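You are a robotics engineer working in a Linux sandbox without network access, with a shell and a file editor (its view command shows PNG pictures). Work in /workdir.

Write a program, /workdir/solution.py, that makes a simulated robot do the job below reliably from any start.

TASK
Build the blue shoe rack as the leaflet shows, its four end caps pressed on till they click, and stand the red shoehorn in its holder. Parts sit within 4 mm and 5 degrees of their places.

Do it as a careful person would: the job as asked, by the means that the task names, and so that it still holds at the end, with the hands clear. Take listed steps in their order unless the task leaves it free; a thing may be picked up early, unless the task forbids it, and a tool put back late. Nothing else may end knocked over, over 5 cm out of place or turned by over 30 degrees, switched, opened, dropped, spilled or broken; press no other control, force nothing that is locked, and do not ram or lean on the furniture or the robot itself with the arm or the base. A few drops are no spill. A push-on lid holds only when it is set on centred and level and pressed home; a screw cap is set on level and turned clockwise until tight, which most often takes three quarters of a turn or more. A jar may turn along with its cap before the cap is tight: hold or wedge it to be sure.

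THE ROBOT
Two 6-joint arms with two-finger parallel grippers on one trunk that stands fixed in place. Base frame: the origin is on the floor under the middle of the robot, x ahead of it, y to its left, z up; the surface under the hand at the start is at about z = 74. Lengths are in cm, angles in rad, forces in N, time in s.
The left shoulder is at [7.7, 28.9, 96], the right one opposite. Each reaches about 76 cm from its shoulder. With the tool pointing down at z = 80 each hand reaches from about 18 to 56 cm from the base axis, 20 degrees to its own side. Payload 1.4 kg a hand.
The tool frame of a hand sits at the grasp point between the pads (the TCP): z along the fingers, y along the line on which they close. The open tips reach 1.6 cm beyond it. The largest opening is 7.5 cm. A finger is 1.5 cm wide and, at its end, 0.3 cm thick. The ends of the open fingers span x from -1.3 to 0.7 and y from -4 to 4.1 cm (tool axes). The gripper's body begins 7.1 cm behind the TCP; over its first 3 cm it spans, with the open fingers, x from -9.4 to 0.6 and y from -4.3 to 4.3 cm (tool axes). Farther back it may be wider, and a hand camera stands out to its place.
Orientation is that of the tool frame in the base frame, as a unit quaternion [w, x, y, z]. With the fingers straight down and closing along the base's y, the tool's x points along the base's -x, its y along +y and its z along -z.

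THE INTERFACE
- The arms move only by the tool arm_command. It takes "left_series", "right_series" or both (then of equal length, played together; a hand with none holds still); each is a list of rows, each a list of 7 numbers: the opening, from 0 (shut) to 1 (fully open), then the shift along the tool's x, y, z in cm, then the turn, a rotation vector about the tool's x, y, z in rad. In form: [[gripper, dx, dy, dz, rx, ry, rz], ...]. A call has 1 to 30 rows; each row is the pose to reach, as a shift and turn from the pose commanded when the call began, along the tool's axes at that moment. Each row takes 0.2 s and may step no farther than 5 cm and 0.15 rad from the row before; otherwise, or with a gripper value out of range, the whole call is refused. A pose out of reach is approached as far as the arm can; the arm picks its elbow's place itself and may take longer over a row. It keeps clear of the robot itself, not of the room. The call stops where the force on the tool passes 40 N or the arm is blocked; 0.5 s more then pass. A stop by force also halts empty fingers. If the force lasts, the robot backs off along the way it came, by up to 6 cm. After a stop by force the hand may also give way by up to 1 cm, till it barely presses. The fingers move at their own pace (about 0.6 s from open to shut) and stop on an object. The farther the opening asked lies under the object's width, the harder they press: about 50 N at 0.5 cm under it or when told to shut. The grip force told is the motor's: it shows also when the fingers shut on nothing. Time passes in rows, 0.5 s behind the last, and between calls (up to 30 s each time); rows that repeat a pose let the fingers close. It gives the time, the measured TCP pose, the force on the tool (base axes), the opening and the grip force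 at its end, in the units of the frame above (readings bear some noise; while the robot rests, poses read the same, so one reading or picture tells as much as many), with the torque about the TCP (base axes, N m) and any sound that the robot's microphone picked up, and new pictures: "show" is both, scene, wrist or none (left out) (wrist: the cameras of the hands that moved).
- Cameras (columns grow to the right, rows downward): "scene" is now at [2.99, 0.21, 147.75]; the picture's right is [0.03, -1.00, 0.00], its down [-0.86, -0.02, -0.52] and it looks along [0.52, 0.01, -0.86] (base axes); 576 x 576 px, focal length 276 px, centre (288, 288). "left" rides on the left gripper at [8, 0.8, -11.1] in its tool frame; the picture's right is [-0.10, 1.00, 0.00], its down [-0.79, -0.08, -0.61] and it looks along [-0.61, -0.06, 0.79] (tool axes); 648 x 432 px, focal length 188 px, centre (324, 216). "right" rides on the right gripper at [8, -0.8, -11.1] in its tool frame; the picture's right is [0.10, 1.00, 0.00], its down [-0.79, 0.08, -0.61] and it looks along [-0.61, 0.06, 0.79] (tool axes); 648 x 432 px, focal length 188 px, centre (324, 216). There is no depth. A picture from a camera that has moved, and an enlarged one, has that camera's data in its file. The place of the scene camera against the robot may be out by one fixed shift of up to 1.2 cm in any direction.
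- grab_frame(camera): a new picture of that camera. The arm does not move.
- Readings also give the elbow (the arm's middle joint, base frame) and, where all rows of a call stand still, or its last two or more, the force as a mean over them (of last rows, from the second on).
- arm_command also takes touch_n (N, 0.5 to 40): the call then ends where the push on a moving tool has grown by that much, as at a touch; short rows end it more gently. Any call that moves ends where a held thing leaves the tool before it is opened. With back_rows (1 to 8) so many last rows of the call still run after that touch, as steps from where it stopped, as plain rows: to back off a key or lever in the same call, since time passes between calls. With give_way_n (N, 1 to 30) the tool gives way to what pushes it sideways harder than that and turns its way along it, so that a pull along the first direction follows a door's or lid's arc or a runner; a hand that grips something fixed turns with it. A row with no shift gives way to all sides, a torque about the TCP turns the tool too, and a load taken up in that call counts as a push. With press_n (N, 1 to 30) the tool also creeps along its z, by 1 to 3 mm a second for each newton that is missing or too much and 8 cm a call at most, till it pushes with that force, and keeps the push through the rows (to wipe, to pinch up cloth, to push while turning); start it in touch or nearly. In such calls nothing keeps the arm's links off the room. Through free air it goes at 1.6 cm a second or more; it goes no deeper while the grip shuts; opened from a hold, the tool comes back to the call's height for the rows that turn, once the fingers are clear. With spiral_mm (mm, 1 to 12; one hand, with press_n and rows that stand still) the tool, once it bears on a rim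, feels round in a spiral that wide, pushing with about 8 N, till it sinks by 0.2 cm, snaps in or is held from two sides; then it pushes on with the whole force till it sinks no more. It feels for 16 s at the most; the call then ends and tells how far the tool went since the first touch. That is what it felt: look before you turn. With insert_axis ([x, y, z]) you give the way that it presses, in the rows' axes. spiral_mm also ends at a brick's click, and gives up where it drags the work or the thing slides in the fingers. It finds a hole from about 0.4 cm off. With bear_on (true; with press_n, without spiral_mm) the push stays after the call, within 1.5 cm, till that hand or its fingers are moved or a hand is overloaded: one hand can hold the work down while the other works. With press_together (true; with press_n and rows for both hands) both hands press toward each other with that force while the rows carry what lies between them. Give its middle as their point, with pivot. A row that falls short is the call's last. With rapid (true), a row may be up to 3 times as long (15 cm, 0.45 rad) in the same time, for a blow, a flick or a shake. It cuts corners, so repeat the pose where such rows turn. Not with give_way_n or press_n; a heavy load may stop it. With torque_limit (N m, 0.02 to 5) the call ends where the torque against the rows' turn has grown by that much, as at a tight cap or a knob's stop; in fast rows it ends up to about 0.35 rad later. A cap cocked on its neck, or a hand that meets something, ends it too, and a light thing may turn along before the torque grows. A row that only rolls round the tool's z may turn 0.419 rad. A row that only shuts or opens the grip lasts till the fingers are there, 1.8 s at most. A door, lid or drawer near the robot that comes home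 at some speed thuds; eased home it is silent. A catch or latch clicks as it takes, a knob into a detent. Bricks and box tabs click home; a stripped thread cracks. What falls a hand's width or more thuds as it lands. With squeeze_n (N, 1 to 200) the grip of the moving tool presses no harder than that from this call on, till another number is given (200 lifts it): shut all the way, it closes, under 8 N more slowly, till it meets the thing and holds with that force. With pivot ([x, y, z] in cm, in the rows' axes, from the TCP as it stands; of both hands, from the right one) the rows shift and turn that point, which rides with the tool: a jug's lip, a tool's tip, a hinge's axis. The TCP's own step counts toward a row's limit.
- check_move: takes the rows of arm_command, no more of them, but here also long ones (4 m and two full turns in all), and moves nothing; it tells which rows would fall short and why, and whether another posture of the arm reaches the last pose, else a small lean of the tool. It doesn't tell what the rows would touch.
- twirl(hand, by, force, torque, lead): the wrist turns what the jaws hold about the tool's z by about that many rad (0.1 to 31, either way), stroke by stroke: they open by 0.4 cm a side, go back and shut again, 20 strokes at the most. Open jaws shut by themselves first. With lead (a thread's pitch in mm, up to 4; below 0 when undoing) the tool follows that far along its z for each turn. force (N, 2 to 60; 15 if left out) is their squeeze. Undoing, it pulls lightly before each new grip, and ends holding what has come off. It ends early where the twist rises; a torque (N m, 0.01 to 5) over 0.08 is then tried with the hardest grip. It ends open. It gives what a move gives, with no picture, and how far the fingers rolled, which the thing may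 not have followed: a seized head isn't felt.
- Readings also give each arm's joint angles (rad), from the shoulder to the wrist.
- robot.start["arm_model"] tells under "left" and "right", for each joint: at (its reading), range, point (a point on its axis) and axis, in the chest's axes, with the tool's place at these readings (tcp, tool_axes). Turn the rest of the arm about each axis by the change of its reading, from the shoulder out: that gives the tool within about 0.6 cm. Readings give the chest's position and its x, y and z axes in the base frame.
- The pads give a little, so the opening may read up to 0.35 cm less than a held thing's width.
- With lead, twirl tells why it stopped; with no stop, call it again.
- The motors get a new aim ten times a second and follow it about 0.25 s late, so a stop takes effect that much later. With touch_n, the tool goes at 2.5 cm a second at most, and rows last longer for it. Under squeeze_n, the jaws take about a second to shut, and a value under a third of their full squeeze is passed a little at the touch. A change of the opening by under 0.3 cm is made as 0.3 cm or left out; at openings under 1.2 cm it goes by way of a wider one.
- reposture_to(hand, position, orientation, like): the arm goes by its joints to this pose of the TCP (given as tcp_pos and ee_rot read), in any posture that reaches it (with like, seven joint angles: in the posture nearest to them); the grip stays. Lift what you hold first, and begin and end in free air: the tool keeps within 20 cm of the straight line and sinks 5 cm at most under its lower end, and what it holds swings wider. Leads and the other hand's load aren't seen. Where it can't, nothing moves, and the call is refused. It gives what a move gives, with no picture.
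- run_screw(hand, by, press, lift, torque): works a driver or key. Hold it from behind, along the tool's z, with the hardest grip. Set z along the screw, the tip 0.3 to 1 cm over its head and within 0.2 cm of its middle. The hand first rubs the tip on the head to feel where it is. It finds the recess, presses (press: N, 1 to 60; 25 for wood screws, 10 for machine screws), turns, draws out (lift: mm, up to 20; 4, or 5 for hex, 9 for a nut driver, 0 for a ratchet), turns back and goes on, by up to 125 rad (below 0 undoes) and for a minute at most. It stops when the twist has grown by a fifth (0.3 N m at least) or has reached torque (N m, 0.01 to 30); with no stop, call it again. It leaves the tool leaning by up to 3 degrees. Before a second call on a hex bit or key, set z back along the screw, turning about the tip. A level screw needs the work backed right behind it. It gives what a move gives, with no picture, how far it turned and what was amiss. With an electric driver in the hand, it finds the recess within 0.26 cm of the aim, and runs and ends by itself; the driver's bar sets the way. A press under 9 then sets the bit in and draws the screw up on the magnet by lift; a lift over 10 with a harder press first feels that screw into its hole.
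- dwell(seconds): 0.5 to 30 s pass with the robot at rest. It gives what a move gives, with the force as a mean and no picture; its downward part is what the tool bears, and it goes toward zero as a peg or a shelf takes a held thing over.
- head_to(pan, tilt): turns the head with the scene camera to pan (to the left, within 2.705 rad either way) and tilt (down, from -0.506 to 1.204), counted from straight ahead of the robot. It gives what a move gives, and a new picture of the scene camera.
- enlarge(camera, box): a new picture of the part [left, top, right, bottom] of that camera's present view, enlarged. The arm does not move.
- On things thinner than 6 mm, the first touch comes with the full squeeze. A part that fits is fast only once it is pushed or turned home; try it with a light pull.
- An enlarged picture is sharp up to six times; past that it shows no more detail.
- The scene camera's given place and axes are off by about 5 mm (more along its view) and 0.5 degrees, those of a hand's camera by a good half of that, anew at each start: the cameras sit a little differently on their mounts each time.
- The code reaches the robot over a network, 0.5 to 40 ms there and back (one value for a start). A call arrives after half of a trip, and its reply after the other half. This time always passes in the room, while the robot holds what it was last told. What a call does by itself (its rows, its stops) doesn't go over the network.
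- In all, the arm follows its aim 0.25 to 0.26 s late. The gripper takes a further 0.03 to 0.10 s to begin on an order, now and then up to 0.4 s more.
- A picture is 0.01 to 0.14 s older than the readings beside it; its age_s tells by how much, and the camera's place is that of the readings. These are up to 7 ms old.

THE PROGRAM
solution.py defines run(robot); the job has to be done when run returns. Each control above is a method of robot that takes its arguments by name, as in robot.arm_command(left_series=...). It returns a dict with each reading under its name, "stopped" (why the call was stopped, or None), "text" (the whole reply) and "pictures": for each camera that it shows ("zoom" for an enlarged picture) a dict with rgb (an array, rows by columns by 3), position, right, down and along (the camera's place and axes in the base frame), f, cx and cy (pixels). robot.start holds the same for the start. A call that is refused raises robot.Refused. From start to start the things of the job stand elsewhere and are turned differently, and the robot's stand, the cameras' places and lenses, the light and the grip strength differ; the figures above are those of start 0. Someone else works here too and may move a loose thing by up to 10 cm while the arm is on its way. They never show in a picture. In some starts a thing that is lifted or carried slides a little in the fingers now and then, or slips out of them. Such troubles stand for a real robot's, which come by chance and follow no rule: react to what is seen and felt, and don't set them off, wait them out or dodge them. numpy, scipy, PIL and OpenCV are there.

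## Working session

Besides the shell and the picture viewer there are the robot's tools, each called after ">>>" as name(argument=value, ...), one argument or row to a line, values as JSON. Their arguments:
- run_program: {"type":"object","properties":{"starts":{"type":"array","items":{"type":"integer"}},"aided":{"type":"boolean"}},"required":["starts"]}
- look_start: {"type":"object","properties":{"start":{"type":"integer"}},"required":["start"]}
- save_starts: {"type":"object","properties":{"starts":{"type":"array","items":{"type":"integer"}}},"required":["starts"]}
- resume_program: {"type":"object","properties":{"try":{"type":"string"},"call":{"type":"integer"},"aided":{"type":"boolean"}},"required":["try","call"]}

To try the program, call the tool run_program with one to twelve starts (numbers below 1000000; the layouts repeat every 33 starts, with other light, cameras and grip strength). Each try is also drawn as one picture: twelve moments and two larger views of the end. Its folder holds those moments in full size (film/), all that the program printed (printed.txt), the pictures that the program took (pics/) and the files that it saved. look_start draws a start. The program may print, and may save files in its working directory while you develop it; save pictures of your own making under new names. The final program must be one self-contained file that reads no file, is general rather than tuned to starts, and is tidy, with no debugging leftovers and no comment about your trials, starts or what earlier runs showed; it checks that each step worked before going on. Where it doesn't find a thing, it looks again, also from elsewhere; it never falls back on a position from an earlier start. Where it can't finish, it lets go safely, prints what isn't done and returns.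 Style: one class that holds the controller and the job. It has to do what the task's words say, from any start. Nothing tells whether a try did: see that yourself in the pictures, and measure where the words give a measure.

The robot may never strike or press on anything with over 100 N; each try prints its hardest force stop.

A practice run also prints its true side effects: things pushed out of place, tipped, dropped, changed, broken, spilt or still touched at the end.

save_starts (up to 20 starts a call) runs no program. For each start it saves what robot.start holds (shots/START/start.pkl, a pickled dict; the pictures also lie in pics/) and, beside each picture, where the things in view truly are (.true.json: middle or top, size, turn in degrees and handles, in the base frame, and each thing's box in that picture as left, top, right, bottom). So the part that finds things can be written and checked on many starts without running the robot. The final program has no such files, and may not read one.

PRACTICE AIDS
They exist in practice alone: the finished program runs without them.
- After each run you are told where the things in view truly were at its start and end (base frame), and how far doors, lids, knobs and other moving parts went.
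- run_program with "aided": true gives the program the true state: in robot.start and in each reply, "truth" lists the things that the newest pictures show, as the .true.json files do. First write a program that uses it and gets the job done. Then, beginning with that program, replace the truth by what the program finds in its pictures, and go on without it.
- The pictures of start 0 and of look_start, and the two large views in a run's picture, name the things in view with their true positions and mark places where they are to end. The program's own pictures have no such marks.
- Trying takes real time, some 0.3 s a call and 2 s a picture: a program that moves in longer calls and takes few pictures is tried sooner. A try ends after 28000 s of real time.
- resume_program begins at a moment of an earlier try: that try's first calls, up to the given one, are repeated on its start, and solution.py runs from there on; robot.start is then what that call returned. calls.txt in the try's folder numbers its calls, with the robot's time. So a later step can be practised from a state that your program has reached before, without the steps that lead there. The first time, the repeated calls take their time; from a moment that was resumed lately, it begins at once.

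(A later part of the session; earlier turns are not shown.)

>>> run_program(
  starts=[38,79,35,37,39,44,52,73],
  aided=true,
)

```text
start 38: the program ran to its end; ended at 2001 s after 1210 calls; force stops 0; side effects: none; picture: runs/027_start38/film.png
truly, at the start (base frame, cm): blue rack foot middle [45.3, 4.0, 75.8], turned -164.0 degrees; steel rail middle [44.5, 46.5, 76.0], turned 16.0 degrees; steel rail middle [45.3, 43.5, 76.0], turned 16.0 degrees; steel rail middle [46.2, 40.6, 76.0], turned 16.0 degrees; steel rail middle [47.0, 37.6, 76.0], turned 16.0 degrees; steel rail middle [47.9, 34.6, 76.0], turned 16.0 degrees; steel rail middle [48.7, 31.6, 76.0], turned 16.0 degrees; steel rail middle [49.6, 28.6, 76.0], turned 16.0 degrees; steel rail middle [50.4, 25.7, 76.0], turned 16.0 degrees; grey rack post middle [47.3, -33.5, 84.1], turned -91.0 degrees; grey rack post middle [52.0, -33.6, 84.1], turned -91.0 degrees; grey rack post middle [56.7, -33.7, 84.1], turned -91.0 degrees; grey rack post middle [61.4, -33.8, 84.1], turned -91.0 degrees; blue side frame middle [41.4, -15.5, 75.3], turned 93.0 degrees; blue side frame middle [48.2, -20.1, 75.3], turned 92.0 degrees; red shoehorn middle [42.6, -33.9, 82.1], turned -91.0 degrees
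truly, at the end (base frame, cm): blue rack foot middle [38.8, -5.7, 75.8], turned -54.0 degrees; steel rail middle [33.4, -8.3, 91.7], turned -55.0 degrees; steel rail middle [40.0, -3.8, 91.7], turned -54.0 degrees; steel rail middle [43.1, -1.3, 76.9], turned -55.0 degrees; steel rail middle [39.9, -3.8, 76.9], turned -55.0 degrees; steel rail middle [36.6, -6.0, 76.9], turned -55.0 degrees; steel rail middle [43.2, -1.4, 91.7], turned -54.0 degrees; steel rail middle [33.4, -8.4, 76.9], turned -55.0 degrees; steel rail middle [36.7, -6.1, 91.7], turned -55.0 degrees; grey rack post middle [38.3, 11.8, 84.3], turned -67.0 degrees; grey rack post middle [54.1, -10.2, 84.3], turned -93.0 degrees; grey rack post middle [22.4, 0.4, 84.3], turned -100.0 degrees; grey rack post middle [38.1, -21.5, 84.3], turned -147.0 degrees; blue side frame middle [30.4, 6.1, 91.1], turned -54.0 degrees; blue side frame middle [46.1, -15.8, 91.1], turned 125.0 degrees; red shoehorn middle [44.4, -20.3, 82.3], turned -54.0 degrees
Setback: the side frame slipped out of the fingers
Setback: the rail slipped out of the fingers
Setback: the rail slipped out of the fingers

start 79: the program ran to its end; ended at 1658 s after 1073 calls; force stops 0; side effects: none; picture: runs/027_start79/film.png
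truly, at the start (base frame, cm): blue rack foot middle [49.7, 1.1, 75.8], turned -96.0 degrees; steel rail middle [49.6, 44.2, 76.0], turned 0.0 degrees; steel rail middle [49.6, 41.1, 76.0], turned 0.0 degrees; steel rail middle [49.6, 38.0, 76.0], turned 0.0 degrees; steel rail middle [49.6, 34.9, 76.0], turned 0.0 degrees; steel rail middle [49.5, 31.8, 76.0], turned 0.0 degrees; steel rail middle [49.5, 28.7, 76.0], turned 0.0 degrees; steel rail middle [49.5, 25.6, 76.0], turned 0.0 degrees; steel rail middle [49.5, 22.5, 76.0], turned 0.0 degrees; grey rack post middle [43.5, -30.6, 84.1], turned -93.0 degrees; grey rack post middle [48.2, -30.9, 84.1], turned -93.0 degrees; grey rack post middle [52.9, -31.2, 84.1], turned -93.0 degrees; grey rack post middle [57.6, -31.4, 84.1], turned -93.0 degrees; blue side frame middle [54.2, -18.7, 75.3], turned -92.0 degrees; blue side frame middle [51.3, -23.3, 75.3], turned 91.0 degrees; red shoehorn middle [38.8, -30.8, 82.1], turned -93.0 degrees
truly, at the end (base frame, cm): blue rack foot middle [39.3, -4.0, 75.8], turned -58.0 degrees; steel rail middle [33.7, -6.4, 91.7], turned -58.0 degrees; steel rail middle [33.7, -6.3, 76.9], turned -58.0 degrees; steel rail middle [44.0, -0.2, 91.7], turned -58.0 degrees; steel rail middle [40.5, -2.2, 91.7], turned -58.0 degrees; steel rail middle [43.9, -0.1, 76.9], turned -58.0 degrees; steel rail middle [40.6, -2.2, 76.9], turned -58.0 degrees; steel rail middle [37.2, -4.3, 76.9], turned -58.0 degrees; steel rail middle [37.1, -4.4, 91.7], turned -58.0 degrees; grey rack post middle [39.9, 13.5, 84.3], turned -46.0 degrees; grey rack post middle [54.2, -9.5, 84.3], turned -115.0 degrees; grey rack post middle [23.3, 3.1, 84.3], turned -95.0 degrees; grey rack post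 middle [37.6, -19.8, 84.3], turned -148.0 degrees; blue side frame middle [31.7, 8.3, 91.1], turned -58.0 degrees; blue side frame middle [45.9, -14.7, 91.1], turned 122.0 degrees; red shoehorn middle [43.9, -19.0, 82.3], turned -58.0 degrees
Setback: the side frame slipped out of the fingers
Setback: the rail slipped out of the fingers
Setback: the rail slipped out of the fingers

start 35: the program ran to its end; ended at 1271 s after 787 calls; force stops 0; side effects: rack side is still touched; picture: runs/027_start35/film.png
truly, at the start (base frame, cm): blue rack foot middle [41.6, -4.2, 75.8], turned 99.0 degrees; steel rail middle [48.3, 41.2, 76.0], turned 3.0 degrees; steel rail middle [48.5, 38.1, 76.0], turned 3.0 degrees; steel rail middle [48.6, 35.0, 76.0], turned 3.0 degrees; steel rail middle [48.8, 31.9, 76.0], turned 3.0 degrees; steel rail middle [48.9, 28.9, 76.0], turned 3.0 degrees; steel rail middle [49.1, 25.8, 76.0], turned 3.0 degrees; steel rail middle [49.3, 22.7, 76.0], turned 3.0 degrees; steel rail middle [49.4, 19.6, 76.0], turned 3.0 degrees; grey rack post middle [46.2, -40.5, 84.1], turned -87.0 degrees; grey rack post middle [50.9, -40.3, 84.1], turned -87.0 degrees; grey rack post middle [55.6, -40.0, 84.1], turned -87.0 degrees; grey rack post middle [60.3, -39.8, 84.1], turned -87.0 degrees; blue side frame middle [60.0, -7.8, 75.3], turned -178.0 degrees; blue side frame middle [53.7, -23.6, 75.3], turned 93.0 degrees; red shoehorn middle [41.6, -41.2, 82.1], turned -87.0 degrees
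truly, at the end (base frame, cm): blue rack foot middle [39.1, -5.1, 75.8], turned -50.0 degrees; steel rail middle [48.3, 41.2, 76.0], turned 3.0 degrees; steel rail middle [34.0, -8.3, 76.9], turned -50.0 degrees; steel rail middle [48.6, 35.0, 76.0], turned 3.0 degrees; steel rail middle [37.0, -5.7, 76.9], turned -50.0 degrees; steel rail middle [49.0, 28.8, 76.0], turned 3.0 degrees; steel rail middle [40.0, -3.0, 76.9], turned -50.0 degrees; steel rail middle [43.1, -0.5, 76.9], turned -50.0 degrees; steel rail middle [49.4, 19.5, 76.0], turned 3.0 degrees; grey rack post middle [54.7, -8.4, 84.3], turned -79.0 degrees; grey rack post middle [37.3, 12.3, 84.3], turned -65.0 degrees; grey rack post middle [39.7, -21.0, 84.3], turned -140.0 degrees; grey rack post middle [22.3, -0.4, 84.3], turned -19.0 degrees; blue side frame middle [33.9, 26.0, 112.2], turned -118.0 degrees; blue side frame middle [47.2, -14.7, 91.1], turned 130.0 degrees; red shoehorn middle [41.6, -41.2, 82.1], turned -87.0 degrees
Setback: the rail slipped out of the fingers
Setback: the rail slipped out of the fingers
Setback: the side frame slipped out of the fingers
Setback: there is no free way for the left arm
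Setback: there is no free way for the left arm
Setback: there is no free way for the left arm
Setback: there is no free way for the left arm
Setback: there is no free way for the left arm
Setback: there is no free way for the left arm
Setback: there is no free way for the left arm
Setback: there is no free way for the left arm
Stopped because there is no free way for the left arm. Not done: side frames, end caps, upper rails, shoehorn.

start 37: the program ran to its end; ended at 1839 s after 1098 calls; force stops 0; side effects: none; picture: runs/027_start37/film.png
truly, at the start (base frame, cm): blue rack foot middle [42.8, 6.9, 75.8], turned -95.0 degrees; steel rail middle [43.7, 51.1, 76.0], turned 10.0 degrees; steel rail middle [44.2, 48.1, 76.0], turned 10.0 degrees; steel rail middle [44.7, 45.0, 76.0], turned 10.0 degrees; steel rail middle [45.3, 41.9, 76.0], turned 10.0 degrees; steel rail middle [45.8, 38.9, 76.0], turned 10.0 degrees; steel rail middle [46.3, 35.8, 76.0], turned 10.0 degrees; steel rail middle [46.9, 32.8, 76.0], turned 10.0 degrees; steel rail middle [47.4, 29.7, 76.0], turned 10.0 degrees; grey rack post middle [50.4, -25.6, 84.1], turned -81.0 degrees; grey rack post middle [55.1, -24.9, 84.1], turned -81.0 degrees; grey rack post middle [59.7, -24.2, 84.1], turned -81.0 degrees; grey rack post middle [64.4, -23.5, 84.1], turned -81.0 degrees; blue side frame middle [61.5, -39.2, 75.3], turned -76.0 degrees; blue side frame middle [56.1, -16.7, 75.3], turned 95.0 degrees; red shoehorn middle [45.9, -26.8, 82.1], turned -81.0 degrees
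truly, at the end (base frame, cm): blue rack foot middle [37.4, -2.1, 75.8], turned -62.0 degrees; steel rail middle [31.6, -4.0, 91.7], turned -63.0 degrees; steel rail middle [31.6, -4.0, 76.9], turned -63.0 degrees; steel rail middle [35.2, -2.2, 76.9], turned -63.0 degrees; steel rail middle [42.3, 1.5, 76.9], turned -63.0 degrees; steel rail middle [38.7, -0.3, 76.9], turned -63.0 degrees; steel rail middle [38.7, -0.3, 91.7], turned -63.0 degrees; steel rail middle [42.2, 1.6, 91.8], turned -63.0 degrees; steel rail middle [35.2, -2.2, 91.7], turned -63.0 degrees; grey rack post middle [39.4, 15.3, 84.3], turned -75.0 degrees; grey rack post middle [51.9, -8.7, 84.3], turned -104.0 degrees; grey rack post middle [22.0, 6.2, 84.3], turned -94.0 degrees; grey rack post middle [34.5, -17.7, 84.3], turned -141.0 degrees; blue side frame middle [43.2, -13.2, 91.1], turned 117.0 degrees; blue side frame middle [30.7, 10.7, 91.1], turned -63.0 degrees; red shoehorn middle [40.9, -17.4, 82.3], turned -62.0 degrees
Setback: the rail slipped out of the fingers
Setback: the side frame slipped out of the fingers
Setback: the side frame is not where it was
Setback: the rail slipped out of the fingers

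start 39: the program ran to its end; ended at 1667 s after 1091 calls; force stops 0; side effects: none; picture: runs/027_start39/film.png
truly, at the start (base frame, cm): blue rack foot middle [50.9, 3.0, 75.8], turned -102.0 degrees; steel rail middle [46.7, 48.0, 76.0], turned -6.0 degrees; steel rail middle [46.3, 45.0, 76.0], turned -6.0 degrees; steel rail middle [46.0, 41.9, 76.0], turned -6.0 degrees; steel rail middle [45.7, 38.8, 76.0], turned -6.0 degrees; steel rail middle [45.3, 35.7, 76.0], turned -6.0 degrees; steel rail middle [45.0, 32.6, 76.0], turned -6.0 degrees; steel rail middle [44.7, 29.5, 76.0], turned -6.0 degrees; steel rail middle [44.4, 26.5, 76.0], turned -6.0 degrees; grey rack post middle [37.3, -32.6, 84.1], turned -93.0 degrees; grey rack post middle [42.0, -32.9, 84.1], turned -93.0 degrees; grey rack post middle [46.7, -33.1, 84.1], turned -93.0 degrees; grey rack post middle [51.4, -33.4, 84.1], turned -93.0 degrees; blue side frame middle [33.3, -6.4, 75.3], turned -180.0 degrees; blue side frame middle [53.5, -23.1, 75.3], turned 102.0 degrees; red shoehorn middle [32.6, -32.8, 82.1], turned -93.0 degrees
truly, at the end (base frame, cm): blue rack foot middle [39.1, -5.2, 75.8], turned -50.0 degrees; steel rail middle [36.9, -5.7, 91.7], turned -50.0 degrees; steel rail middle [43.1, -0.7, 76.9], turned -50.0 degrees; steel rail middle [43.2, -0.7, 91.7], turned -50.0 degrees; steel rail middle [39.9, -3.1, 91.7], turned -50.0 degrees; steel rail middle [40.0, -3.2, 76.9], turned -49.0 degrees; steel rail middle [37.0, -5.8, 76.9], turned -50.0 degrees; steel rail middle [33.9, -8.4, 76.9], turned -50.0 degrees; steel rail middle [33.8, -8.4, 91.7], turned -50.0 degrees; grey rack post middle [54.7, -8.5, 84.3], turned -94.0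 degrees; grey rack post middle [37.1, 12.2, 84.3], turned -62.0 degrees; grey rack post middle [39.8, -21.2, 84.3], turned -137.0 degrees; grey rack post middle [22.3, -0.6, 84.3], turned -134.0 degrees; blue side frame middle [29.7, 5.8, 91.1], turned -50.0 degrees; blue side frame middle [47.3, -14.8, 91.1], turned 131.0 degrees; red shoehorn middle [45.9, -19.3, 82.3], turned -50.0 degrees
Setback: the side frame slipped out of the fingers
Setback: the rail slipped out of the fingers
Setback: the rail slipped out of the fingers

start 44: the program ran to its end; ended at 1296 s after 897 calls; force stops 0; side effects: none; picture: runs/027_start44/film.png
truly, at the start (base frame, cm): blue rack foot middle [52.6, -2.8, 75.8], turned 94.0 degrees; steel rail middle [44.3, 40.2, 76.0], turned -12.0 degrees; steel rail middle [43.7, 37.2, 76.0], turned -12.0 degrees; steel rail middle [43.0, 34.2, 76.0], turned -12.0 degrees; steel rail middle [42.4, 31.1, 76.0], turned -12.0 degrees; steel rail middle [41.8, 28.1, 76.0], turned -12.0 degrees; steel rail middle [41.1, 25.1, 76.0], turned -12.0 degrees; steel rail middle [40.5, 22.0, 76.0], turned -12.0 degrees; steel rail middle [39.9, 19.0, 76.0], turned -12.0 degrees; grey rack post middle [50.6, -31.0, 84.1], turned -85.0 degrees; grey rack post middle [55.3, -30.6, 84.1], turned -85.0 degrees; grey rack post middle [60.0, -30.2, 84.1], turned -85.0 degrees; grey rack post middle [64.7, -29.9, 84.1], turned -85.0 degrees; blue side frame middle [76.4, -32.0, 75.3], turned -173.0 degrees; blue side frame middle [50.8, -23.1, 75.3], turned 98.0 degrees; red shoehorn middle [46.0, -31.9, 82.1], turned -85.0 degrees
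truly, at the end (base frame, cm): blue rack foot middle [37.6, -5.4, 75.8], turned -55.0 degrees; steel rail middle [44.3, 40.3, 76.0], turned -12.0 degrees; steel rail middle [43.7, 37.2, 76.0], turned -12.0 degrees; steel rail middle [42.0, -1.2, 76.9], turned -55.0 degrees; steel rail middle [38.7, -3.5, 77.0], turned -55.0 degrees; steel rail middle [41.8, 28.2, 76.0], turned -12.0 degrees; steel rail middle [32.3, -8.2, 76.9], turned -55.0 degrees; steel rail middle [35.6, -5.9, 77.0], turned -55.0 degrees; steel rail middle [39.9, 19.1, 76.0], turned -12.0 degrees; grey rack post middle [37.3, 12.0, 84.4], turned -66.0 degrees; grey rack post middle [52.9, -10.0, 84.3], turned -113.0 degrees; grey rack post middle [21.3, 0.6, 84.4], turned -88.0 degrees; grey rack post middle [36.9, -21.3, 84.3], turned -145.0 degrees; blue side frame middle [81.1, -29.7, 75.3], turned -172.0 degrees; blue side frame middle [29.2, 6.3, 91.1], turned -55.0 degrees; red shoehorn middle [46.0, -31.9, 82.1], turned -85.0 degrees
Setback: the rail slipped out of the fingers
Setback: the side frame slipped out of the fingers
Setback: the side frame would not go into its seat
Setback: a pose is out of reach
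Setback: no side frame is within reach
Setback: no side frame is within reach
Setback: no side frame is within reach
Setback: no side frame is within reach
Setback: no side frame is within reach
Setback: no side frame is within reach
Setback: no side frame is within reach
Stopped because no side frame is within reach. Not done: side frames, end caps, upper rails, shoehorn.

start 52: the program ran to its end; ended at 1709 s after 1112 calls; force stops 0; side effects: none; picture: runs/027_start52/film.png
truly, at the start (base frame, cm): blue rack foot middle [47.5, 1.7, 75.8], turned 10.0 degrees; steel rail middle [47.5, 45.1, 76.0], turned 5.0 degrees; steel rail middle [47.8, 42.0, 76.0], turned 5.0 degrees; steel rail middle [48.0, 38.9, 76.0], turned 5.0 degrees; steel rail middle [48.3, 35.8, 76.0], turned 5.0 degrees; steel rail middle [48.6, 32.8, 76.0], turned 5.0 degrees; steel rail middle [48.8, 29.7, 76.0], turned 5.0 degrees; steel rail middle [49.1, 26.6, 76.0], turned 5.0 degrees; steel rail middle [49.4, 23.5, 76.0], turned 5.0 degrees; grey rack post middle [45.7, -32.6, 84.1], turned -85.0 degrees; grey rack post middle [50.4, -32.2, 84.1], turned -85.0 degrees; grey rack post middle [55.1, -31.8, 84.1], turned -85.0 degrees; grey rack post middle [59.8, -31.4, 84.1], turned -85.0 degrees; blue side frame middle [60.2, -17.9, 75.3], turned -102.0 degrees; blue side frame middle [53.2, -26.7, 75.3], turned 95.0 degrees; red shoehorn middle [41.1, -33.5, 82.1], turned -85.0 degrees
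truly, at the end (base frame, cm): blue rack foot middle [39.2, -1.5, 75.8], turned -50.0 degrees; steel rail middle [34.0, -4.7, 91.7], turned -50.0 degrees; steel rail middle [40.1, 0.5, 76.9], turned -50.0 degrees; steel rail middle [37.0, -1.9, 76.9], turned -50.0 degrees; steel rail middle [43.1, 3.2, 76.9], turned -50.0 degrees; steel rail middle [34.0, -4.7, 76.9], turned -50.0 degrees; steel rail middle [43.2, 3.0, 91.7], turned -50.0 degrees; steel rail middle [40.1, 0.5, 91.7], turned -50.0 degrees; steel rail middle [37.0, -2.2, 91.7], turned -50.0 degrees; grey rack post middle [37.3, 15.9, 84.3], turned -35.0 degrees; grey rack post middle [54.7, -4.8, 84.3], turned -62.0 degrees; grey rack post middle [22.3, 3.2, 84.3], turned -93.0 degrees; grey rack post middle [39.7, -17.4, 84.3], turned -141.0 degrees; blue side frame middle [47.3, -11.1, 91.1], turned 130.0 degrees; blue side frame middle [29.9, 9.5, 91.1], turned -50.0 degrees; red shoehorn middle [45.9, -15.7, 82.3], turned -50.0 degrees
Setback: the rail slipped out of the fingers
Setback: the side frame slipped out of the fingers
Setback: the rail slipped out of the fingers

start 73: the program ran to its end; ended at 1936 s after 1197 calls; force stops 0; side effects: none; picture: runs/027_start73/film.png
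truly, at the start (base frame, cm): blue rack foot middle [43.8, 2.2, 75.8], turned -25.0 degrees; steel rail middle [53.0, 46.6, 76.0], turned 3.0 degrees; steel rail middle [53.1, 43.5, 76.0], turned 3.0 degrees; steel rail middle [53.3, 40.4, 76.0], turned 3.0 degrees; steel rail middle [53.5, 37.3, 76.0], turned 3.0 degrees; steel rail middle [53.6, 34.2, 76.0], turned 3.0 degrees; steel rail middle [53.8, 31.1, 76.0], turned 3.0 degrees; steel rail middle [53.9, 28.0, 76.0], turned 3.0 degrees; steel rail middle [54.1, 24.9, 76.0], turned 3.0 degrees; grey rack post middle [43.1, -31.1, 84.1], turned -93.0 degrees; grey rack post middle [47.8, -31.3, 84.1], turned -93.0 degrees; grey rack post middle [52.5, -31.5, 84.1], turned -93.0 degrees; grey rack post middle [57.2, -31.7, 84.1], turned -93.0 degrees; blue side frame middle [65.5, -29.5, 75.3], turned 166.0 degrees; blue side frame middle [35.5, -24.7, 75.3], turned 87.0 degrees; red shoehorn middle [38.4, -31.3, 82.1], turned -93.0 degrees
truly, at the end (base frame, cm): blue rack foot middle [40.6, -4.4, 75.8], turned -42.0 degrees; steel rail middle [41.2, -2.3, 91.7], turned -41.0 degrees; steel rail middle [41.2, -2.4, 77.0], turned -42.0 degrees; steel rail middle [38.6, -5.2, 91.7], turned -42.0 degrees; steel rail middle [35.8, -8.2, 91.7], turned -42.0 degrees; steel rail middle [43.8, 0.7, 76.9], turned -42.0 degrees; steel rail middle [38.7, -5.4, 76.9], turned -42.0 degrees; steel rail middle [35.9, -8.3, 76.9], turned -42.0 degrees; steel rail middle [44.0, 0.6, 91.7], turned -42.0 degrees; grey rack post middle [56.5, -5.5, 84.3], turned -75.0 degrees; grey rack post middle [36.3, 12.4, 84.3], turned -73.0 degrees; grey rack post middle [43.5, -20.1, 84.3], turned -131.0 degrees; grey rack post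 middle [23.3, -2.2, 84.3], turned -133.0 degrees; blue side frame middle [29.8, 5.1, 91.1], turned -42.0 degrees; blue side frame middle [50.0, -12.8, 91.1], turned 138.0 degrees; red shoehorn middle [49.3, -17.5, 82.3], turned -42.0 degrees
Setback: the rail slipped out of the fingers
Setback: the rail slipped out of the fingers
Setback: the side frame slipped out of the fingers
Setback: the rail slipped out of the fingers
```

```bash
cd /workdir && ls && ls runs | tail -20 && cat dev/s.sh && wc -l src/*.py
```

```text
__pycache__
all.py
dev
old
pics
runs
shots
solution.py
src
start0
025_start73
025_start79
026_start35
026_start37
026_start38
026_start39
026_start44
026_start45
026_start52
026_start67
026_start73
026_start79
027_start35
027_start37
027_start38
027_start39
027_start44
027_start52
027_start73
027_start79
#!/bin/bash
# s.sh RUN_startS PATTERN BEFORE AFTER [max matches]
grep -v -E "checkpoint|^ *[0-9]+ +miss " /workdir/runs/$1/log.txt | grep -m ${5:-1} -E -B $3 -A $4 "$2" | sed -E 's/ +/ /g' | cut -c1-175
   124 src/a_geom.py
   178 src/b_shapes.py
   347 src/c_fit.py
   158 src/d_kin.py
    83 src/e_find.py
   248 src/e_plan.py
   875 src/f_job.py
  2013 total
```

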